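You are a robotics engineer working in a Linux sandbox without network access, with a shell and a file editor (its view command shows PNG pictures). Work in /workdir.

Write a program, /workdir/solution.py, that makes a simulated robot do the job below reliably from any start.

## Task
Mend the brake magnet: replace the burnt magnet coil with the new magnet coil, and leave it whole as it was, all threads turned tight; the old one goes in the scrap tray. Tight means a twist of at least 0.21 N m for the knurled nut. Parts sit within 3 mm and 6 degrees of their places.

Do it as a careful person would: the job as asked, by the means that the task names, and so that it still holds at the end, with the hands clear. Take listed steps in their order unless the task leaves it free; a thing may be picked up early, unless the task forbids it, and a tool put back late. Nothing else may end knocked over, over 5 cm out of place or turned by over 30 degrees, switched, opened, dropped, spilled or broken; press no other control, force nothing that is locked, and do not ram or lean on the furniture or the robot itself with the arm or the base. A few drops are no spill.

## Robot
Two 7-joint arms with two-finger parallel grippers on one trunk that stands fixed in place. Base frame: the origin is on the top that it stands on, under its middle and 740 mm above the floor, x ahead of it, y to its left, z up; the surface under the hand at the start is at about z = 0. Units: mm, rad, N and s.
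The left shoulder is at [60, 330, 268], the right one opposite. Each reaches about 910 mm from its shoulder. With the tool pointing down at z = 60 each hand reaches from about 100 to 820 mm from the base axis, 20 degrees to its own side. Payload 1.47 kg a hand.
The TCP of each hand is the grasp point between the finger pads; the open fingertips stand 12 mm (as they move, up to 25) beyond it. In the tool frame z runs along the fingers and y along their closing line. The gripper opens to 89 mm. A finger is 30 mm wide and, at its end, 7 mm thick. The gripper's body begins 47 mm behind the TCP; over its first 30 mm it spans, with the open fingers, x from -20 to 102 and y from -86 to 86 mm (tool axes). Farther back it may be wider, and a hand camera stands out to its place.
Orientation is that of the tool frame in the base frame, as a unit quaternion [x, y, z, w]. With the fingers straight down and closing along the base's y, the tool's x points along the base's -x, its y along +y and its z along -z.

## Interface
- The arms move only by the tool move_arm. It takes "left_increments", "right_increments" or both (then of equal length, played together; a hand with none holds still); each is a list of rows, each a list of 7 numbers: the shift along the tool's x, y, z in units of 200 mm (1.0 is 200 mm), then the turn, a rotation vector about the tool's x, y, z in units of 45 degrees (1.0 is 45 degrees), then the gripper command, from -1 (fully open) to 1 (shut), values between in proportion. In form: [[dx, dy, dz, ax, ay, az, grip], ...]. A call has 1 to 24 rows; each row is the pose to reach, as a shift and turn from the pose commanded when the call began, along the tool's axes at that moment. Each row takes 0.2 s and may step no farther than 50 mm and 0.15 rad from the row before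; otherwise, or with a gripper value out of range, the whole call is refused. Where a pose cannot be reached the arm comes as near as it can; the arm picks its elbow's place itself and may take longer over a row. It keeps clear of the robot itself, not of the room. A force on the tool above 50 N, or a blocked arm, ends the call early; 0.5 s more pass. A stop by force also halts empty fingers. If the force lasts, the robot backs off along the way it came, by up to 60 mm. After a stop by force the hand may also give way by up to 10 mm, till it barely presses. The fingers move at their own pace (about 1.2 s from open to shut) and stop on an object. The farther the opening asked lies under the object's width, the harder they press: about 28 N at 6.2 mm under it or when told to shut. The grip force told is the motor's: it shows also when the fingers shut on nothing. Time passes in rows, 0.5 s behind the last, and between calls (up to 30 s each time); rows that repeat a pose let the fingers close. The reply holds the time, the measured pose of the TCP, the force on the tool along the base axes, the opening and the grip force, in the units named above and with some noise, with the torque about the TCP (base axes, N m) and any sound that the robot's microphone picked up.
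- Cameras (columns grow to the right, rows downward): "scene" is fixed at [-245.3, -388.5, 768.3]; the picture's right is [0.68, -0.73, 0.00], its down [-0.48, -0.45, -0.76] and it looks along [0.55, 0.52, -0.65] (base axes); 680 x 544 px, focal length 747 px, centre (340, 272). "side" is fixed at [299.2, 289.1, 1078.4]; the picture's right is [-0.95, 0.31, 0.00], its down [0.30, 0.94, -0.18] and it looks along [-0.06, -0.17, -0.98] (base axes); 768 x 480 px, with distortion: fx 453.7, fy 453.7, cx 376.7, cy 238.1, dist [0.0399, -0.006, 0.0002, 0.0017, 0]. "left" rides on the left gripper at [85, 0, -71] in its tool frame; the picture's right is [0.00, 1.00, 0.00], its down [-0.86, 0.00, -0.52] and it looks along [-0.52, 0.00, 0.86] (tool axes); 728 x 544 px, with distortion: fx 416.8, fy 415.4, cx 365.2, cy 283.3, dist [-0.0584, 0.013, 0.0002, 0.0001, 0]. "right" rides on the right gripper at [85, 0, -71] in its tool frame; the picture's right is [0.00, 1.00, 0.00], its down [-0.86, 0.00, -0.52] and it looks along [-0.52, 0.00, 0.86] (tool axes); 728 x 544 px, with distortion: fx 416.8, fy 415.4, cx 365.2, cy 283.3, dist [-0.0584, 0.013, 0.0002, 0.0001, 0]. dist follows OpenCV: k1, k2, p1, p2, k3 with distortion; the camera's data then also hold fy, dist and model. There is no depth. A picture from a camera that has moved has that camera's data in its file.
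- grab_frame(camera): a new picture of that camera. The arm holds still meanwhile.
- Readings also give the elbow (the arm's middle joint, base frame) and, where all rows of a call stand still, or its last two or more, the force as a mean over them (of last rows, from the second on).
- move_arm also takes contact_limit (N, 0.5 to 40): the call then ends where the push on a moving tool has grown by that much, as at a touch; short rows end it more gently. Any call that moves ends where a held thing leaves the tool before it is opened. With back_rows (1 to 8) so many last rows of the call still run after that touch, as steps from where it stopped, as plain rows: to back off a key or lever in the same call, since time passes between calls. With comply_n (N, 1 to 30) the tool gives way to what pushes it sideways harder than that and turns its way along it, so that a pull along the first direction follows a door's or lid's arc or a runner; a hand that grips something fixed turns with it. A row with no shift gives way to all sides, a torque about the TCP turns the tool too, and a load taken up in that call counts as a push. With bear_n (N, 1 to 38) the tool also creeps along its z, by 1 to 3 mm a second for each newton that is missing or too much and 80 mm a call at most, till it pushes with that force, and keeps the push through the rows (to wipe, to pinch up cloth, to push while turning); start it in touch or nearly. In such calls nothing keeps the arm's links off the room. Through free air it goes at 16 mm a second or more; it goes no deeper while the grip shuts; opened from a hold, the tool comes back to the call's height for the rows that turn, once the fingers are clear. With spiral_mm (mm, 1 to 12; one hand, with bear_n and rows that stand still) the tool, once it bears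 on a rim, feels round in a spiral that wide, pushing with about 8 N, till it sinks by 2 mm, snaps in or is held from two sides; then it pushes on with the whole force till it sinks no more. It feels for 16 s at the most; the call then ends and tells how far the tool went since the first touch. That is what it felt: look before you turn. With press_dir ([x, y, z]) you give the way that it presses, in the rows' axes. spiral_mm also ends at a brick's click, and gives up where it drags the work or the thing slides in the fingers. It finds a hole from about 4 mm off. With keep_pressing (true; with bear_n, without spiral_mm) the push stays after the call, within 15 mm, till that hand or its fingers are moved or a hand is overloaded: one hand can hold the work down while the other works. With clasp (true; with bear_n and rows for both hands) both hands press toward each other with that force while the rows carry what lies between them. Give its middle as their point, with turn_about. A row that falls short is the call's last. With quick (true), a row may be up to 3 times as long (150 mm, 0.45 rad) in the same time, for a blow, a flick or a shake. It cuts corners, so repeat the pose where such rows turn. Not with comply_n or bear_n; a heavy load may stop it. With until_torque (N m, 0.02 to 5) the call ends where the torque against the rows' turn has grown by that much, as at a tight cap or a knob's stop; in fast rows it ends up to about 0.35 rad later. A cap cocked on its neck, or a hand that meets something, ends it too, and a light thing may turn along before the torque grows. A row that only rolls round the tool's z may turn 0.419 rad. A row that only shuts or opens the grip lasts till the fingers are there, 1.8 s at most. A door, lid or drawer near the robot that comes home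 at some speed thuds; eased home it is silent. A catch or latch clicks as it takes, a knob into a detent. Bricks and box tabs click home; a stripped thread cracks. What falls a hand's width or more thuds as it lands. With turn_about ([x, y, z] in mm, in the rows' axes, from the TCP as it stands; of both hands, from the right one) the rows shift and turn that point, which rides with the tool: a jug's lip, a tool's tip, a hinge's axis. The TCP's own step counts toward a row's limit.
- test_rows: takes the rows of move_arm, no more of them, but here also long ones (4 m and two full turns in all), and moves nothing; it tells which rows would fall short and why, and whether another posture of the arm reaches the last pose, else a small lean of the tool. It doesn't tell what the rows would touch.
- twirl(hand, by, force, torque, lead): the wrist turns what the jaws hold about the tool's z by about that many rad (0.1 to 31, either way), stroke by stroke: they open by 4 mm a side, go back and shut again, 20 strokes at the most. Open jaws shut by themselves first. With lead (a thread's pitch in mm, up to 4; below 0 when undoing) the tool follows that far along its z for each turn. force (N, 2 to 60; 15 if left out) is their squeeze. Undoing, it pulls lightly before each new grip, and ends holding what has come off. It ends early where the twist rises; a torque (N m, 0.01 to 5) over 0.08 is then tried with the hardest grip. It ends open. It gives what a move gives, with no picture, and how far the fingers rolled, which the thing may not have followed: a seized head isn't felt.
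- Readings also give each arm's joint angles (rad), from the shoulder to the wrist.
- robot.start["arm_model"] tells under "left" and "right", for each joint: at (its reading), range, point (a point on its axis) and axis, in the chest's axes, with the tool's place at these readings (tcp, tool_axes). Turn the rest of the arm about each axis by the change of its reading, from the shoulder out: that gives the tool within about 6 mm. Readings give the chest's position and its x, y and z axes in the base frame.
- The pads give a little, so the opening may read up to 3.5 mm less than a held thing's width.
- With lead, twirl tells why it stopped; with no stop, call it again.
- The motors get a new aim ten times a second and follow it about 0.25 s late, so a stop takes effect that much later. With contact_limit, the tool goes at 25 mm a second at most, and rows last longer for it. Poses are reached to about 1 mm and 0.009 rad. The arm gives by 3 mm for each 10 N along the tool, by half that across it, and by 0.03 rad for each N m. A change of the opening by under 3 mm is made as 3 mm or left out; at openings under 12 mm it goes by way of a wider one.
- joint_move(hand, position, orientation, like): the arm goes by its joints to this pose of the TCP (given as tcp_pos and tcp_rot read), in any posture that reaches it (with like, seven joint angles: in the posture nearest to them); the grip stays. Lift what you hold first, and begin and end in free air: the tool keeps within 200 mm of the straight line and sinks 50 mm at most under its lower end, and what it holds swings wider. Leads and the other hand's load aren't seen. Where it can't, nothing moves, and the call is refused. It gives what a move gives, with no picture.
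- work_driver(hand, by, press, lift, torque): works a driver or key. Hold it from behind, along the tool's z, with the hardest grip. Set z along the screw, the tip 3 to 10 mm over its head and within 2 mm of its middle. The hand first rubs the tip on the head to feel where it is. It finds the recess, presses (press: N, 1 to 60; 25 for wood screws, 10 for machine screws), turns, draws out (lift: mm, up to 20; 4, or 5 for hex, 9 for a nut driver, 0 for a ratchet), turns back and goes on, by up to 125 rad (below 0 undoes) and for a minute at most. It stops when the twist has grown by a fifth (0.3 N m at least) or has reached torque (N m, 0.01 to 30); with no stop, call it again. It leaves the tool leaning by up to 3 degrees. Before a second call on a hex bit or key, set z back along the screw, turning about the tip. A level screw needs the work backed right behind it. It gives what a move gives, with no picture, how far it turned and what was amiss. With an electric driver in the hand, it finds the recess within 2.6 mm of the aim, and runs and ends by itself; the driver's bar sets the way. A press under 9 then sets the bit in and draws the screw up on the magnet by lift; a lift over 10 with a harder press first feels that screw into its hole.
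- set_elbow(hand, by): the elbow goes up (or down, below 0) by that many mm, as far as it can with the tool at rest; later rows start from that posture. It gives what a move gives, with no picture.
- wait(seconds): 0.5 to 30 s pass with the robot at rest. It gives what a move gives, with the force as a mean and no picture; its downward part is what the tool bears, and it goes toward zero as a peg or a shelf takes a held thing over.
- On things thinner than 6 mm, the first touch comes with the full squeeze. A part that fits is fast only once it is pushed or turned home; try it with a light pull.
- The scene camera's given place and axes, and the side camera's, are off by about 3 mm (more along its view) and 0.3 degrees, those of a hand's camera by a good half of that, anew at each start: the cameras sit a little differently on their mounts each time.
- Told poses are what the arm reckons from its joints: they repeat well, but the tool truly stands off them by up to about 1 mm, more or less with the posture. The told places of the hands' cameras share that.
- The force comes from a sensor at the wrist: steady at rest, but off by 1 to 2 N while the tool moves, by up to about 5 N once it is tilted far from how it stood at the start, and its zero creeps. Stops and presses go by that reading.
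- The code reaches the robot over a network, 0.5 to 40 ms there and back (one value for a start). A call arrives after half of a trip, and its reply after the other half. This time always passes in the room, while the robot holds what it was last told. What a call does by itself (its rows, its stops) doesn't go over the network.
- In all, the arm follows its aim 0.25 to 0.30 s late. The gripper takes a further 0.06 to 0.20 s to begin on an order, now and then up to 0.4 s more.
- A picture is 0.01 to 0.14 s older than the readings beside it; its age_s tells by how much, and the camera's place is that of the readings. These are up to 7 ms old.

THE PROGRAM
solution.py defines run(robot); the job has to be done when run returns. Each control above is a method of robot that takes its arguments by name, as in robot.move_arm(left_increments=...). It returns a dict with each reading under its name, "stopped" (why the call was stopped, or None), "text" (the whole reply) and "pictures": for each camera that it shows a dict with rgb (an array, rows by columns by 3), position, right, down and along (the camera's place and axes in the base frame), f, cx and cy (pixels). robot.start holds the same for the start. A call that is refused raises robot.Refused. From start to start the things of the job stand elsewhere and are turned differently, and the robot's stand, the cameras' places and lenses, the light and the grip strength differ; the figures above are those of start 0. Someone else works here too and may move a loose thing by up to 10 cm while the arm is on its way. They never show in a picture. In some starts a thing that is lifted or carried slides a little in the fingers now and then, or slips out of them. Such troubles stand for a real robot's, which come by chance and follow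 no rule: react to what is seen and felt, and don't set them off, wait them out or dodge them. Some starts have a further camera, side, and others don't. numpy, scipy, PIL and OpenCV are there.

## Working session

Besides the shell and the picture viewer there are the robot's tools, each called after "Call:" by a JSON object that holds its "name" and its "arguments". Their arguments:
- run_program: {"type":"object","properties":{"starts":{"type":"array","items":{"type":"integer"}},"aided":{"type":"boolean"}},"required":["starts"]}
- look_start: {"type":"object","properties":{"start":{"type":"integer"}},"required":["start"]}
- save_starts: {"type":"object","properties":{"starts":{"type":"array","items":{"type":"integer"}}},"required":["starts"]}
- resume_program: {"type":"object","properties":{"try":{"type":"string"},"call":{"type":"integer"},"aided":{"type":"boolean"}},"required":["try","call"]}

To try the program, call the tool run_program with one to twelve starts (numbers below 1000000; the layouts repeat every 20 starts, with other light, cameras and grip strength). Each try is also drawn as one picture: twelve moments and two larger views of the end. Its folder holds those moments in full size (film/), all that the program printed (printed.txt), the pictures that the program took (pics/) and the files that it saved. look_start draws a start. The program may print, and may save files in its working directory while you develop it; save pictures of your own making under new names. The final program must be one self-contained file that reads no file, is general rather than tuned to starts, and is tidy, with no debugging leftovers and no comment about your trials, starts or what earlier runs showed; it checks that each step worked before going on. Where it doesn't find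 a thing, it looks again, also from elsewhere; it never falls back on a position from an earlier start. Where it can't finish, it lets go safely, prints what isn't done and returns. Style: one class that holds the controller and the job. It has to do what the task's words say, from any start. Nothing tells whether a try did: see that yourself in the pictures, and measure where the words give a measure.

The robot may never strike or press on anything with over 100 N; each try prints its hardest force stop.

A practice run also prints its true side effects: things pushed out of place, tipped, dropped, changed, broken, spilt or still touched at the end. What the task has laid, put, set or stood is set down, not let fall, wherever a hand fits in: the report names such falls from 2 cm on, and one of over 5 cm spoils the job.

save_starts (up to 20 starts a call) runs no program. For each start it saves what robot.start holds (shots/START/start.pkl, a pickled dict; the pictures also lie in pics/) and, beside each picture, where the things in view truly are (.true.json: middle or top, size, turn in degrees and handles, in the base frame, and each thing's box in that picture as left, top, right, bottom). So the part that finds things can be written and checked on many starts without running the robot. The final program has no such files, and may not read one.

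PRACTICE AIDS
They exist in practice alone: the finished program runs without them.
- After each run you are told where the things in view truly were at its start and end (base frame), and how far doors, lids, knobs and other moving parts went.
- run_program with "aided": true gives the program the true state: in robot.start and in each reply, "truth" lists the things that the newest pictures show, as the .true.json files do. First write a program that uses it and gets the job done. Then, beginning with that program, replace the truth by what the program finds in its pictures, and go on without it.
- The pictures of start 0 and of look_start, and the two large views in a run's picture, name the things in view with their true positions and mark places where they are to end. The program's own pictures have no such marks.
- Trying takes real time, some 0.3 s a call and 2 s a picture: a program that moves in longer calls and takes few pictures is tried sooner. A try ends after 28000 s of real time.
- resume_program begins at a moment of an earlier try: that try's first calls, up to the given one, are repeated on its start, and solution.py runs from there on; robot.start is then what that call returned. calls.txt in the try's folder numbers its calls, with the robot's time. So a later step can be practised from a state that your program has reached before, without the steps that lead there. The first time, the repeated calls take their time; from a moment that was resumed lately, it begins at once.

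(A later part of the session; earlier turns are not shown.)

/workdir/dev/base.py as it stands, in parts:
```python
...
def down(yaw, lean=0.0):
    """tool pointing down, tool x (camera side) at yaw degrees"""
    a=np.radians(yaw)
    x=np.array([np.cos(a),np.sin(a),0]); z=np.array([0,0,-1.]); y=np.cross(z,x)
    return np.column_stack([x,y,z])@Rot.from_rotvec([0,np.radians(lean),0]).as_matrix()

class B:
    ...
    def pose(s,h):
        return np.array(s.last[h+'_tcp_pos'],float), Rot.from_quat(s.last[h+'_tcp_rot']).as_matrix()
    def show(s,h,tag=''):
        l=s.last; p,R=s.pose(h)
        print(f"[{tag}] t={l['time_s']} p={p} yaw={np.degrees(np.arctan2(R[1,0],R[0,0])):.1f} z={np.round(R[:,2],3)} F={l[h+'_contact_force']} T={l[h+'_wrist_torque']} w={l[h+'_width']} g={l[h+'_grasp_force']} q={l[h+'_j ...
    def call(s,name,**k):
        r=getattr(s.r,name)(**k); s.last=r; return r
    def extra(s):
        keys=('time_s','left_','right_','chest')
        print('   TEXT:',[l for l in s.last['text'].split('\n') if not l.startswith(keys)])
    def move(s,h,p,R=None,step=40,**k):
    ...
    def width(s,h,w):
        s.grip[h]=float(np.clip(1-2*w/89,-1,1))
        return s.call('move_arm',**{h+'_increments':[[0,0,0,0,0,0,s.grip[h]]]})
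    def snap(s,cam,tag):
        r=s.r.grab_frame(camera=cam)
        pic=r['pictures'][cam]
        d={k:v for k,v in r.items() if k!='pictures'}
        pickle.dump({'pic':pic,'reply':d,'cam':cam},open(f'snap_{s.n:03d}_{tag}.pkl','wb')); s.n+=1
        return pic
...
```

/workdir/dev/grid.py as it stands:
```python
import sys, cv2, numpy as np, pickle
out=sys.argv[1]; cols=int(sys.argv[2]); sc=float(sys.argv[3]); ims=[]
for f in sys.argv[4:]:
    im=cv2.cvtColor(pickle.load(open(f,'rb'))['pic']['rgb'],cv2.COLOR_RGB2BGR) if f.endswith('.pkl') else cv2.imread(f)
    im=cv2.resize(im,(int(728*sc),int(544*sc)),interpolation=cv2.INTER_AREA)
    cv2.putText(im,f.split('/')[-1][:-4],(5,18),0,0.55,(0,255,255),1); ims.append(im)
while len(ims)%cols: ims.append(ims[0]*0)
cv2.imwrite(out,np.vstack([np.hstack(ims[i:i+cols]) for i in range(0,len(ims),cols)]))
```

View /workdir/view/a.png

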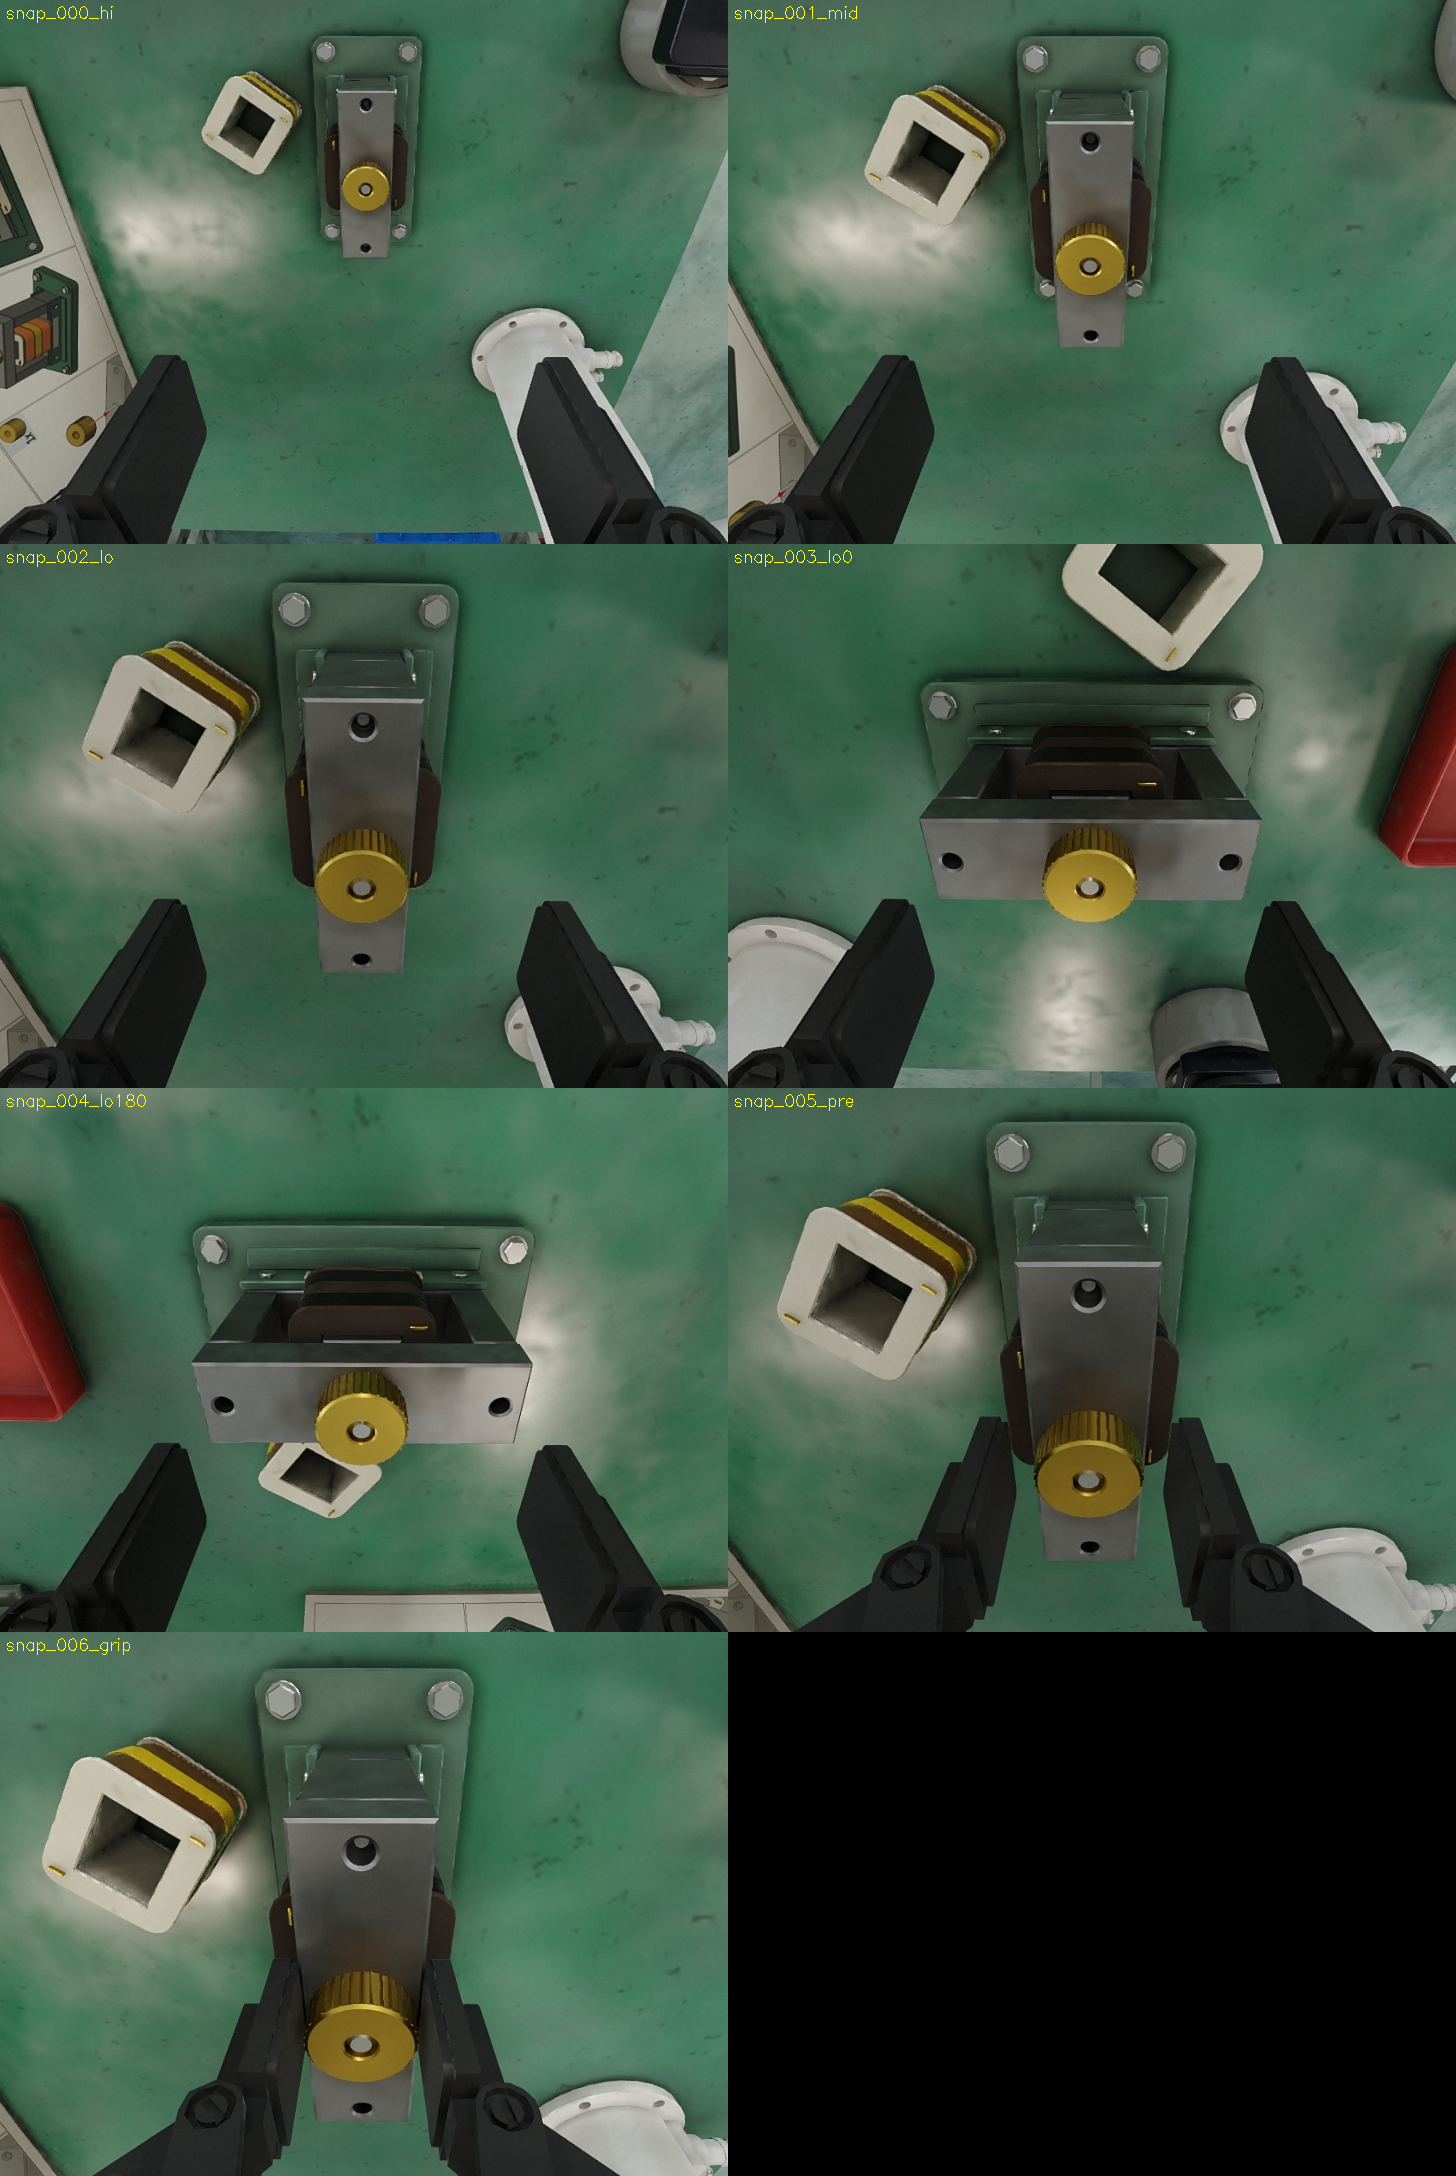

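```bash
cd /workdir; cat > dev/e2.py <<'E'
def run(robot):
    b=B(robot); h='left'
    m=np.array([245,100,0.])
    b.move('right',[376,-300,370])
    b.move(h,[300,150,330],down(-135))
    b.move(h,[250,260,200],down(-90))
    for w in (89,70,57,45,34,29,10):
        b.move(h,[250,260,35],down(-90)); b.width(h,w)
        b.move(h,[250,260,0],down(-90),contact_limit=2,step=2); b.show(h,f'touch {w}'); b.extra()
        b.call('wait',seconds=0.5); b.show(h,'wait')
    b.move(h,[250,260,180],down(-90)); b.width(h,45)
    b.move(h,m+[0,0,170],down(-90))
    b.move(h,m+[0,0,129],down(-90)); b.show(h); b.snap(h,'pre')
    b.width(h,20); b.show(h,'grip'); b.snap(h,'grip')
    for i in range(4):
        b.call('twirl',hand=h,by=-10,force=30,lead=-1.25); b.show(h,'twirl'); b.extra(); b.snap(h,'tw')
        if b.last['left_width']<31: break
E
cat dev/base.py dev/e2.py > solution.py
```

```text
(no output)
```

Call:
{"name": "run_program", "arguments": {"starts": [0], "aided": true}}

```text
start 0: the program ran to its end; ended at 250 s after 46 calls; force stops 0; side effects: none; picture: runs/003_start0/film.png
truly, at the start (base frame, mm): magnet coil middle [334.0, 75.0, 24.0], turned 144.0 degrees; keeper bar middle [245.0, 100.0, 94.0], turned -90.0 degrees; knurled nut middle [245.0, 100.0, 109.0], turned -90.0 degrees; burnt magnet coil middle [245.0, 100.0, 58.0], turned -90.0 degrees; scrap tray top [250.0, -150.0, 4.0], turned -90.0 degrees; leaflet middle [621.0, 258.0, 133.0], turned -90.0 degrees; scrap tray middle [250.0, -150.0, 15.0], turned -90.0 degrees; brake motor middle [598.0, -270.0, 82.0], turned -82.0 degrees
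truly, at the end (base frame, mm): magnet coil middle [334.0, 75.0, 24.0], turned 144.0 degrees; keeper bar middle [245.0, 100.0, 94.0], turned -90.0 degrees; knurled nut middle [245.0, 100.0, 117.0], turned 40.0 degrees; burnt magnet coil middle [245.0, 100.0, 58.0], turned -90.0 degrees; scrap tray top [250.0, -150.0, 4.0], turned -90.0 degrees; scrap tray middle [250.0, -150.0, 15.0], turned -90.0 degrees; brake motor middle [598.0, -270.0, 82.0], turned -82.0 degrees; end shield middle [325.0, -380.0, 12.0], turned 4.0 degrees; leaflet middle [621.0, 258.0, 133.0], turned -90.0 degrees
e tool got"]
[wait] t=36.0 p=[249.8 260.3  25.1] yaw=-89.8 z=[ 0. -0. -1.] F=[0.3, -0.4, 0.5] T=[0.0, 0.01, 0.0] w=28.8 g=0.0 q=[0.735, -0.504, -0.656, 3.154, -0.672, 0.494, -0.817] el=[3.8, 423.9, 545.0] stop=None
[touch 10] t=39.8 p=[250.3 260.   25.3] yaw=-90.2 z=[ 0.  0. -1.] F=[0.0, 0.1, 0.4] T=[0.0, -0.01, 0.01] w=10.1 g=0.0 q=[0.737, -0.501, -0.654, 3.152, -0.668, 0.492, -0.824] el=[3.9, 424.0, 545.1] stop=stopped in row 7 (left hand): the force on the tool changed by as much as was asked; the commanded pose now lies on the row's line, as far along as the tool got
   TEXT: ["left joints allow a turn about the tool's z of: [2.618, -3.84]", "stopped in row 7 (left hand): the force on the tool changed by as much as was asked; the commanded pose now lies on the row's line, as far along as the tool got"]
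[wait] t=40.8 p=[250.5 259.9  25.3] yaw=-90.2 z=[ 0.003 -0.    -1.   ] F=[0.0, 0.2, 0.2] T=[-0.03, -0.01, 0.01] w=10.1 g=0.1 q=[0.737, -0.501, -0.654, 3.152, -0.668, 0.492, -0.822] el=[3.9, 424.0, 545.1] stop=None
[] t=45.9 p=[245.  100.7 128.4] yaw=-89.6 z=[-0.001 -0.001 -1.   ] F=[-0.1, 0.0, -0.1] T=[0.0, -0.02, 0.0] w=44.7 g=0.1 q=[1.108, -0.473, -0.229, 2.787, -0.14, 0.822, -0.565] el=[31.2, 414.1, 552.0] stop=None
[grip] t=47.3 p=[245.  100.9 128.3] yaw=-89.6 z=[-0.001 -0.001 -1.   ] F=[0.3, 0.2, 0.1] T=[0.0, -0.03, 0.0] w=29.2 g=22.9 q=[1.108, -0.475, -0.229, 2.789, -0.14, 0.82, -0.565] el=[31.2, 414.1, 552.0] stop=None
[twirl] t=86.0 p=[245.1 100.7 129.7] yaw=123.8 z=[ 0.003 -0.006 -1.   ] F=[-0.2, -0.1, 0.0] T=[0.02, -0.03, 0.0] w=44.1 g=0.1 q=[0.133, -0.637, 0.785, 2.765, 0.553, 0.932, 2.62] el=[-87.9, 312.1, 526.0] stop=None
   TEXT: ['fingers rolled: -10.001', 'strokes: 4']
[twirl] t=145.2 p=[245.5 100.4 131.5] yaw=-23.2 z=[-0.008 -0.009 -1.   ] F=[0.0, 0.1, 0.0] T=[-0.03, 0.0, 0.0] w=44.1 g=0.1 q=[0.567, -0.492, 0.332, 2.78, 0.223, 0.841, 0.307] el=[-28.8, 366.9, 550.0] stop=None
   TEXT: ['fingers rolled: -10.001', 'strokes: 5']
[twirl] t=196.5 p=[245.3 100.7 133.3] yaw=10.2 z=[-0.012 -0.019 -1.   ] F=[0.1, 0.0, 0.1] T=[0.0, 0.01, 0.0] w=44.1 g=0.2 q=[0.431, -0.527, 0.466, 2.775, 0.328, 0.867, 0.805] el=[-47.1, 353.2, 544.9] stop=None
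   TEXT: ['fingers rolled: -10.001', 'strokes: 5']
[twirl] t=250.1 p=[244.7 100.7 135.4] yaw=43.6 z=[-0.01  -0.028 -1.   ] F=[0.0, -0.2, -0.1] T=[0.03, 0.0, 0.0] w=44.1 g=0.0 q=[0.337, -0.569, 0.56, 2.777, 0.412, 0.89, 1.321] el=[-62.9, 343.9, 538.9] stop=None
   TEXT: ['fingers rolled: -10.001', 'strokes: 5']
```

```bash
cd /workdir; grep -v TEXT runs/003_start0/printed.txt | cut -c1-200 | head -16; python3 dev/grid.py view/a.png 2 1 runs/003_start0/snap_00[1-5]*.pkl; tail -12 runs/003_start0/calls.txt
```

```text
[touch 89] t=10.4 p=[250.5 260.4  21. ] yaw=-90.2 z=[-0.    -0.003 -1.   ] F=[0.1, 0.1, -0.1] T=[-0.02, 0.01, 0.0] w=88.8 g=0.0 q=[0.75, -0.471, -0.682, 3.15, -0.693, 0.463, -0.812] el=[12.0, 420.1, 5
[wait] t=11.4 p=[250.6 260.4  21.1] yaw=-90.2 z=[ 0.  0. -1.] F=[0.1, 0.0, -0.1] T=[-0.01, 0.02, 0.0] w=88.8 g=0.1 q=[0.752, -0.471, -0.681, 3.15, -0.691, 0.464, -0.812] el=[12.0, 420.1, 548.1] stop=N
[touch 70] t=15.6 p=[249.9 259.7  21.7] yaw=-89.7 z=[ 0.    -0.003 -1.   ] F=[-0.1, 0.5, 0.6] T=[-0.09, 0.02, -0.04] w=69.9 g=0.0 q=[0.747, -0.475, -0.677, 3.152, -0.686, 0.464, -0.808] el=[11.2, 420.
[wait] t=16.6 p=[250.  259.7  21.8] yaw=-89.8 z=[ 0.003 -0.003 -1.   ] F=[-0.1, 0.8, 0.2] T=[-0.08, 0.0, -0.04] w=69.9 g=0.1 q=[0.747, -0.475, -0.675, 3.152, -0.688, 0.464, -0.806] el=[11.2, 420.0, 54
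[touch 57] t=20.5 p=[250.2 260.3  22. ] yaw=-90.3 z=[-0.004  0.001 -1.   ] F=[0.0, 0.0, 0.8] T=[0.01, 0.01, 0.01] w=56.7 g=0.1 q=[0.75, -0.475, -0.674, 3.149, -0.681, 0.471, -0.817] el=[11.0, 420.0, 5
[wait] t=21.5 p=[250.2 260.3  22. ] yaw=-90.3 z=[-0.004  0.001 -1.   ] F=[0.1, -0.4, 0.4] T=[0.01, 0.01, 0.0] w=56.7 g=0.1 q=[0.75, -0.475, -0.674, 3.149, -0.681, 0.471, -0.817] el=[11.0, 420.0, 547.0
[touch 45] t=25.4 p=[250.2 259.7  23.7] yaw=-89.8 z=[ 0. -0. -1.] F=[0.1, -0.2, 0.2] T=[0.02, 0.02, 0.01] w=44.7 g=0.1 q=[0.744, -0.49, -0.663, 3.152, -0.677, 0.482, -0.81] el=[6.8, 422.0, 545.9] stop
[wait] t=26.4 p=[250.1 259.7  23.7] yaw=-89.8 z=[ 0. -0. -1.] F=[0.2, -0.1, 0.2] T=[0.02, 0.02, 0.0] w=44.7 g=0.0 q=[0.742, -0.49, -0.663, 3.152, -0.677, 0.482, -0.81] el=[6.8, 422.0, 545.9] stop=None
[touch 34] t=30.4 p=[250.2 259.9  24.8] yaw=-89.8 z=[ 0. -0. -1.] F=[0.4, -0.4, 0.6] T=[-0.01, 0.0, 0.0] w=34.0 g=0.0 q=[0.74, -0.499, -0.66, 3.152, -0.672, 0.49, -0.813] el=[4.7, 424.1, 545.1] stop=s
[wait] t=31.4 p=[250.2 259.9  24.7] yaw=-89.8 z=[ 0. -0. -1.] F=[0.3, -0.3, 0.4] T=[-0.01, 0.01, 0.01] w=34.0 g=0.0 q=[0.74, -0.499, -0.66, 3.152, -0.674, 0.49, -0.813] el=[4.7, 424.1, 545.1] stop=Non
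[touch 29] t=35.0 p=[249.8 260.3  25.1] yaw=-89.8 z=[ 0. -0. -1.] F=[0.3, -0.6, 0.8] T=[-0.01, 0.02, -0.01] w=28.8 g=0.1 q=[0.735, -0.503, -0.656, 3.154, -0.672, 0.494, -0.817] el=[3.8, 423.9, 545.0] 
[wait] t=36.0 p=[249.8 260.3  25.1] yaw=-89.8 z=[ 0. -0. -1.] F=[0.3, -0.4, 0.5] T=[0.0, 0.01, 0.0] w=28.8 g=0.0 q=[0.735, -0.504, -0.656, 3.154, -0.672, 0.494, -0.817] el=[3.8, 423.9, 545.0] stop=Non
[touch 10] t=39.8 p=[250.3 260.   25.3] yaw=-90.2 z=[ 0.  0. -1.] F=[0.0, 0.1, 0.4] T=[0.0, -0.01, 0.01] w=10.1 g=0.0 q=[0.737, -0.501, -0.654, 3.152, -0.668, 0.492, -0.824] el=[3.9, 424.0, 545.1] sto
[wait] t=40.8 p=[250.5 259.9  25.3] yaw=-90.2 z=[ 0.003 -0.    -1.   ] F=[0.0, 0.2, 0.2] T=[-0.03, -0.01, 0.01] w=10.1 g=0.1 q=[0.737, -0.501, -0.654, 3.152, -0.668, 0.492, -0.822] el=[3.9, 424.0, 545
[] t=45.9 p=[245.  100.7 128.4] yaw=-89.6 z=[-0.001 -0.001 -1.   ] F=[-0.1, 0.0, -0.1] T=[0.0, -0.02, 0.0] w=44.7 g=0.1 q=[1.108, -0.473, -0.229, 2.787, -0.14, 0.822, -0.565] el=[31.2, 414.1, 552.0] s
[grip] t=47.3 p=[245.  100.9 128.3] yaw=-89.6 z=[-0.001 -0.001 -1.   ] F=[0.3, 0.2, 0.1] T=[0.0, -0.03, 0.0] w=29.2 g=22.9 q=[1.108, -0.475, -0.229, 2.789, -0.14, 0.82, -0.565] el=[31.2, 414.1, 552.0]
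35 45.9 s move_arm
36 45.9 s grab_frame
37 47.3 s move_arm
38 47.3 s grab_frame
39 86.0 s twirl
40 86.0 s grab_frame
41 145.2 s twirl
42 145.2 s grab_frame
43 196.5 s twirl
44 196.5 s grab_frame
45 250.1 s twirl
46 250.1 s grab_frame
```

View /workdir/view/a.png

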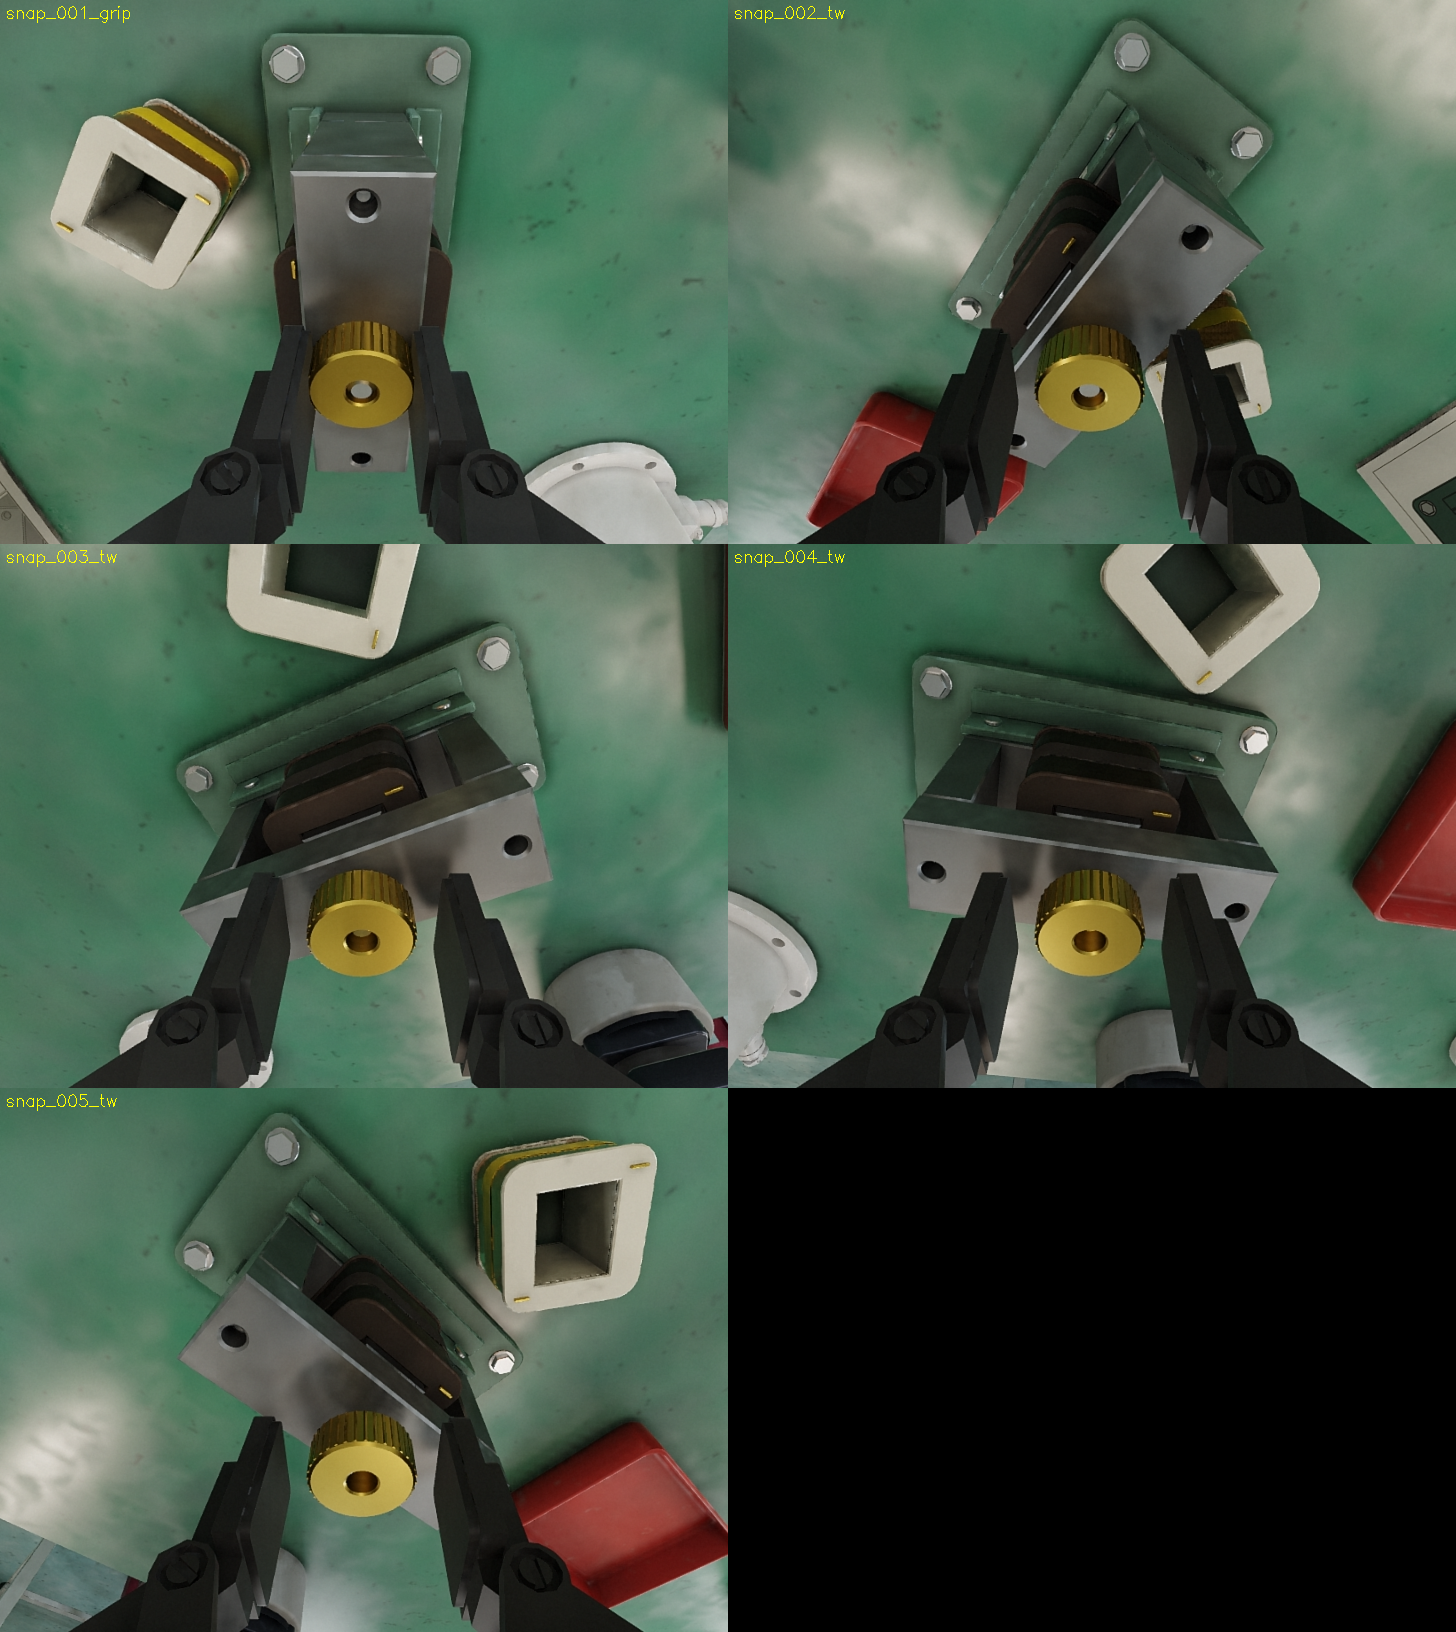

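```bash
cd /workdir; cat > dev/e3.py <<'E'
def run(robot):
    b=B(robot); h='left'
    m=np.array([245,100,0.]); t0=time.time()
    b.move(h,m+[0,0,136.3],down(-45)); b.show(h)
    for i in range(5):
        b.call('twirl',hand=h,by=-6,force=30,lead=-1.25); b.show(h,'twirl'); b.extra(); b.snap(h,'tw'); print(time.time()-t0)
        if b.last['left_width']<31: break
    b.grip[h]=1
    p,R=b.pose(h)
    b.move(h,p+[0,0,20],step=5); b.show(h); b.snap(h,'up')
    b.move(h,m+[0,0,180],down(-90)); b.snap(h,'up2')
    b.move(h,[300,200,180],down(-90))
    b.move(h,[300,200,40],down(-90))
    b.move(h,[300,200,20],down(-90),step=2,contact_limit=3); b.show(h,'set'); b.snap(h,'set')
    b.width(h,45); b.snap(h,'nutdown')
    b.move(h,[300,200,100],down(-90)); b.snap(h,'nutdown')
    b.move(h,[300,200,180],down(-90)); b.width(h,55)
    b.move(h,m+[0,0,170],down(-90)); b.snap(h,'bar')
    b.move(h,m+[0,0,140],down(-90)); b.snap(h,'bar')
    b.move(h,m+[0,0,112],down(-90)); b.snap(h,'bar'); b.show(h)
    b.width(h,0); b.show(h,'gripbar'); b.snap(h,'bargrip')
    b.move(h,m+[0,0,150],down(-90),step=4); b.show(h,'liftbar'); b.snap(h,'barup')
    b.move(h,m+[0,0,180],down(-90)); b.call('wait',seconds=1); b.show(h)
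    b.move(h,[380,200,180],down(-90))
    b.move(h,[380,200,40],down(-90))
    b.move(h,[380,200,15],down(-90),step=2,contact_limit=3); b.show(h,'set'); b.snap(h,'set')
    b.width(h,55); b.snap(h,'bardown')
    b.move(h,[380,200,100],down(-90)); b.snap(h,'bardown')
    b.move(h,[380,200,180],down(-90)); b.width(h,80)
    b.move(h,m+[0,0,170],down(-90)); b.snap(h,'coil')
    b.move(h,m+[0,0,140],down(-90)); b.snap(h,'coil')
    b.move(h,m+[0,0,140],down(0)); b.snap(h,'coil')
    b.move(h,m+[0,0,140],down(-90))
    b.move(h,m+[0,0,75],down(-90),step=10,contact_limit=5); b.snap(h,'coil'); b.show(h)
    b.width(h,0); b.show(h,'gripcoil'); b.snap(h,'coilgrip')
    b.move(h,m+[0,0,180],down(-90),step=5); b.show(h,'liftcoil'); b.snap(h,'coilup')
    b.call('wait',seconds=1); b.show(h)
    b.move(h,[250,-150,180],down(-90));b.snap(h,'tray')
    b.move(h,[250,-150,60],down(-90))
    b.move(h,[250,-150,30],down(-90),step=2,contact_limit=3); b.show(h,'set'); b.snap(h,'set')
    b.width(h,80)
    b.move(h,[250,-150,180],down(-90));b.snap(h,'tray')
    b.move(h,m+[0,0,170],down(-90)); b.snap(h,'core')
    b.move(h,m+[0,0,140],down(-90)); b.snap(h,'core')
    b.move(h,m+[0,0,140],down(0)); b.snap(h,'core')
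    b.move(h,m+[0,0,140],down(-45)); b.snap(h,'core')
    print(time.time()-t0)
E
cat dev/base.py dev/e3.py > solution.py
```

```text
(no output)
```

Call:
{"name": "resume_program", "arguments": {"try": "003_start0", "call": 46, "aided": true}}

```text
start 0: the program ran to its end; ended at 373 s after 69 calls; force stops 0; side effects: none; picture: runs/004_start0/film.png
truly, at the start (base frame, mm): magnet coil middle [334.0, 75.0, 24.0], turned 144.0 degrees; keeper bar middle [245.0, 100.0, 94.0], turned -90.0 degrees; knurled nut middle [245.0, 100.0, 109.0], turned -90.0 degrees; burnt magnet coil middle [245.0, 100.0, 58.0], turned -90.0 degrees; scrap tray top [250.0, -150.0, 4.0], turned -90.0 degrees; leaflet middle [621.0, 258.0, 133.0], turned -90.0 degrees; scrap tray middle [250.0, -150.0, 15.0], turned -90.0 degrees; brake motor middle [598.0, -270.0, 82.0], turned -82.0 degrees
truly, at the end (base frame, mm): magnet coil middle [334.0, 75.0, 24.0], turned 144.0 degrees; keeper bar middle [379.0, 201.0, 8.0], turned -90.0 degrees; knurled nut middle [301.0, 200.0, 7.0], turned 144.0 degrees; burnt magnet coil middle [250.0, -151.0, 28.0], turned -90.0 degrees; scrap tray top [250.0, -150.0, 4.0], turned -90.0 degrees; scrap tray middle [250.0, -150.0, 15.0], turned -90.0 degrees; brake motor middle [598.0, -270.0, 82.0], turned -82.0 degrees; end shield middle [325.0, -380.0, 12.0], turned 4.0 degrees; leaflet middle [621.0, 258.0, 133.0], turned -90.0 degrees
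the tool got
[] t=320.0 p=[245.4  99.5 111.7] yaw=-89.8 z=[-0.001 -0.001 -1.   ] F=[-0.1, -0.3, 0.0] T=[0.04, -0.02, 0.01] w=54.8 g=0.0 q=[0.752, -0.417, 0.148, 2.808, 0.094, 0.749, -0.747] el=[3.0, 372.8, 557.0] stop=None
[gripbar] t=321.3 p=[245.2  99.9 111.5] yaw=-89.8 z=[ 0.006 -0.003 -1.   ] F=[-0.1, -0.3, 0.0] T=[0.17, -0.04, 0.0] w=34.0 g=28.2 q=[0.752, -0.424, 0.154, 2.815, 0.089, 0.742, -0.74] el=[1.0, 374.0, 555.9] stop=None
[liftbar] t=323.9 p=[245.  100.2 150.1] yaw=-90.2 z=[ 0.003 -0.    -1.   ] F=[-0.1, -0.3, -4.3] T=[0.04, -0.03, 0.0] w=34.0 g=28.3 q=[0.754, -0.515, 0.141, 2.752, 0.087, 0.902, -0.749] el=[-17.0, 392.0, 549.0] stop=None
[] t=326.1 p=[244.6 100.4 180.2] yaw=-90.2 z=[ 0.     0.003 -1.   ] F=[-0.3, -0.2, -4.4] T=[0.02, -0.05, 0.0] w=34.0 g=27.7 q=[0.752, -0.569, 0.134, 2.695, 0.084, 1.012, -0.75] el=[-28.0, 403.0, 543.1] stop=None
[set] t=332.1 p=[379.4 200.4  26. ] yaw=-90.2 z=[-0.    -0.003 -1.   ] F=[-0.7, 0.3, -2.5] T=[-0.09, -0.03, -0.01] w=34.0 g=28.2 q=[0.564, 0.042, -0.176, 2.704, 0.026, 0.394, -1.21] el=[119.2, 304.1, 559.2] stop=stopped in row 10 (left hand): the force on the tool changed by as much as was asked; the commanded pose now lies on the row's line, as far along as the tool got
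[] t=348.8 p=[244.4 100.2  74.6] yaw=-89.8 z=[-0.001  0.004 -1.   ] F=[0.0, -0.2, 0.0] T=[0.02, -0.01, 0.01] w=79.6 g=0.1 q=[0.728, -0.298, 0.185, 2.848, 0.096, 0.593, -0.744] el=[25.8, 346.9, 563.1] stop=None
[gripcoil] t=350.7 p=[244.6 100.   74.8] yaw=-89.8 z=[-0.001  0.001 -1.   ] F=[0.1, -0.1, 0.3] T=[0.02, 0.01, 0.03] w=56.7 g=27.5 q=[0.728, -0.298, 0.185, 2.848, 0.098, 0.593, -0.745] el=[25.8, 346.9, 563.1] stop=None
[liftcoil] t=355.6 p=[245.2  99.3 180.5] yaw=-89.8 z=[-0.001  0.001 -1.   ] F=[-0.2, 0.0, -3.5] T=[-0.01, -0.03, 0.0] w=56.7 g=28.1 q=[0.735, -0.564, 0.152, 2.69, 0.096, 1.016, -0.756] el=[-29.1, 399.9, 543.1] stop=None
[] t=357.1 p=[245.   99.4 180. ] yaw=-89.8 z=[-0.001  0.001 -1.   ] F=[-0.2, 0.0, -3.4] T=[-0.01, -0.02, 0.01] w=56.7 g=28.0 q=[0.735, -0.565, 0.152, 2.691, 0.096, 1.014, -0.756] el=[-29.1, 399.9, 543.1] stop=None
[set] t=363.1 p=[ 249.9 -150.3   44.9] yaw=-89.7 z=[-0.     0.003 -1.   ] F=[0.0, 0.0, -2.7] T=[-0.06, 0.0, 0.02] w=56.7 g=28.1 q=[0.895, 0.445, 0.309, 2.047, -0.211, 0.682, -0.223] el=[155.0, 186.1, 511.0] stop=stopped in row 11 (left hand): the force on the tool changed by as much as was asked; the commanded pose now lies on the row's line, as far along as the tool got
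142.16246628761292
```

```bash
cd /workdir; cut -c1-220 runs/004_start0/printed.txt | head -18; ls runs/004_start0/*.pkl | wc -l; python3 dev/grid.py view/a.png 3 0.8 $(ls runs/004_start0/snap_*.pkl | sed -n 4,18p);  python3 dev/grid.py view/b.png 3 0.8 $(ls runs/004_start0/snap_*.pkl | sed -n 19,40p)
```

```text
[] t=253.0 p=[245.2 100.4 136.2] yaw=-45.0 z=[ 0.002 -0.001 -1.   ] F=[0.1, 0.0, -0.2] T=[-0.01, 0.01, 0.01] w=44.1 g=0.1 q=[0.618, -0.499, 0.284, 2.775, 0.18, 0.855, -0.035] el=[-27.1, 374.0, 548.9] stop=None
[twirl] t=305.3 p=[244.8 100.2 142.5] yaw=-62.5 z=[ 0.003  0.005 -1.   ] F=[-0.2, 0.0, -0.7] T=[0.0, -0.03, 0.0] w=28.8 g=28.2 q=[0.667, -0.508, 0.236, 2.763, 0.141, 0.88, -0.305] el=[-24.0, 380.9, 548.9] stop=it has com
   TEXT: ['fingers rolled: -6.004', 'strokes: 6', 'stopped: it has come off its thread and is still held']
46.15329074859619
[] t=306.8 p=[244.5 100.2 163.1] yaw=-62.5 z=[ 0.003  0.005 -1.   ] F=[0.0, -0.1, -0.6] T=[0.01, 0.0, 0.0] w=28.8 g=28.0 q=[0.667, -0.55, 0.227, 2.728, 0.138, 0.956, -0.307] el=[-33.1, 388.0, 545.0] stop=None
[set] t=312.9 p=[301.3 199.8  27.7] yaw=-89.8 z=[ 0.001  0.004 -1.   ] F=[-0.3, -0.2, 0.4] T=[0.03, -0.02, 0.0] w=28.8 g=27.5 q=[0.606, -0.171, -0.126, 2.941, -0.075, 0.374, -1.016] el=[65.1, 335.1, 566.1] stop=stopped i
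[] t=320.0 p=[245.4  99.5 111.7] yaw=-89.8 z=[-0.001 -0.001 -1.   ] F=[-0.1, -0.3, 0.0] T=[0.04, -0.02, 0.01] w=54.8 g=0.0 q=[0.752, -0.417, 0.148, 2.808, 0.094, 0.749, -0.747] el=[3.0, 372.8, 557.0] stop=None
[gripbar] t=321.3 p=[245.2  99.9 111.5] yaw=-89.8 z=[ 0.006 -0.003 -1.   ] F=[-0.1, -0.3, 0.0] T=[0.17, -0.04, 0.0] w=34.0 g=28.2 q=[0.752, -0.424, 0.154, 2.815, 0.089, 0.742, -0.74] el=[1.0, 374.0, 555.9] stop=None
[liftbar] t=323.9 p=[245.  100.2 150.1] yaw=-90.2 z=[ 0.003 -0.    -1.   ] F=[-0.1, -0.3, -4.3] T=[0.04, -0.03, 0.0] w=34.0 g=28.3 q=[0.754, -0.515, 0.141, 2.752, 0.087, 0.902, -0.749] el=[-17.0, 392.0, 549.0] stop=None
[] t=326.1 p=[244.6 100.4 180.2] yaw=-90.2 z=[ 0.     0.003 -1.   ] F=[-0.3, -0.2, -4.4] T=[0.02, -0.05, 0.0] w=34.0 g=27.7 q=[0.752, -0.569, 0.134, 2.695, 0.084, 1.012, -0.75] el=[-28.0, 403.0, 543.1] stop=None
[set] t=332.1 p=[379.4 200.4  26. ] yaw=-90.2 z=[-0.    -0.003 -1.   ] F=[-0.7, 0.3, -2.5] T=[-0.09, -0.03, -0.01] w=34.0 g=28.2 q=[0.564, 0.042, -0.176, 2.704, 0.026, 0.394, -1.21] el=[119.2, 304.1, 559.2] stop=stopped 
[] t=348.8 p=[244.4 100.2  74.6] yaw=-89.8 z=[-0.001  0.004 -1.   ] F=[0.0, -0.2, 0.0] T=[0.02, -0.01, 0.01] w=79.6 g=0.1 q=[0.728, -0.298, 0.185, 2.848, 0.096, 0.593, -0.744] el=[25.8, 346.9, 563.1] stop=None
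[gripcoil] t=350.7 p=[244.6 100.   74.8] yaw=-89.8 z=[-0.001  0.001 -1.   ] F=[0.1, -0.1, 0.3] T=[0.02, 0.01, 0.03] w=56.7 g=27.5 q=[0.728, -0.298, 0.185, 2.848, 0.098, 0.593, -0.745] el=[25.8, 346.9, 563.1] stop=None
[liftcoil] t=355.6 p=[245.2  99.3 180.5] yaw=-89.8 z=[-0.001  0.001 -1.   ] F=[-0.2, 0.0, -3.5] T=[-0.01, -0.03, 0.0] w=56.7 g=28.1 q=[0.735, -0.564, 0.152, 2.69, 0.096, 1.016, -0.756] el=[-29.1, 399.9, 543.1] stop=None
[] t=357.1 p=[245.   99.4 180. ] yaw=-89.8 z=[-0.001  0.001 -1.   ] F=[-0.2, 0.0, -3.4] T=[-0.01, -0.02, 0.01] w=56.7 g=28.0 q=[0.735, -0.565, 0.152, 2.691, 0.096, 1.014, -0.756] el=[-29.1, 399.9, 543.1] stop=None
[set] t=363.1 p=[ 249.9 -150.3   44.9] yaw=-89.7 z=[-0.     0.003 -1.   ] F=[0.0, 0.0, -2.7] T=[-0.06, 0.0, 0.02] w=56.7 g=28.1 q=[0.895, 0.445, 0.309, 2.047, -0.211, 0.682, -0.223] el=[155.0, 186.1, 511.0] stop=stopped 
142.16246628761292
27
```

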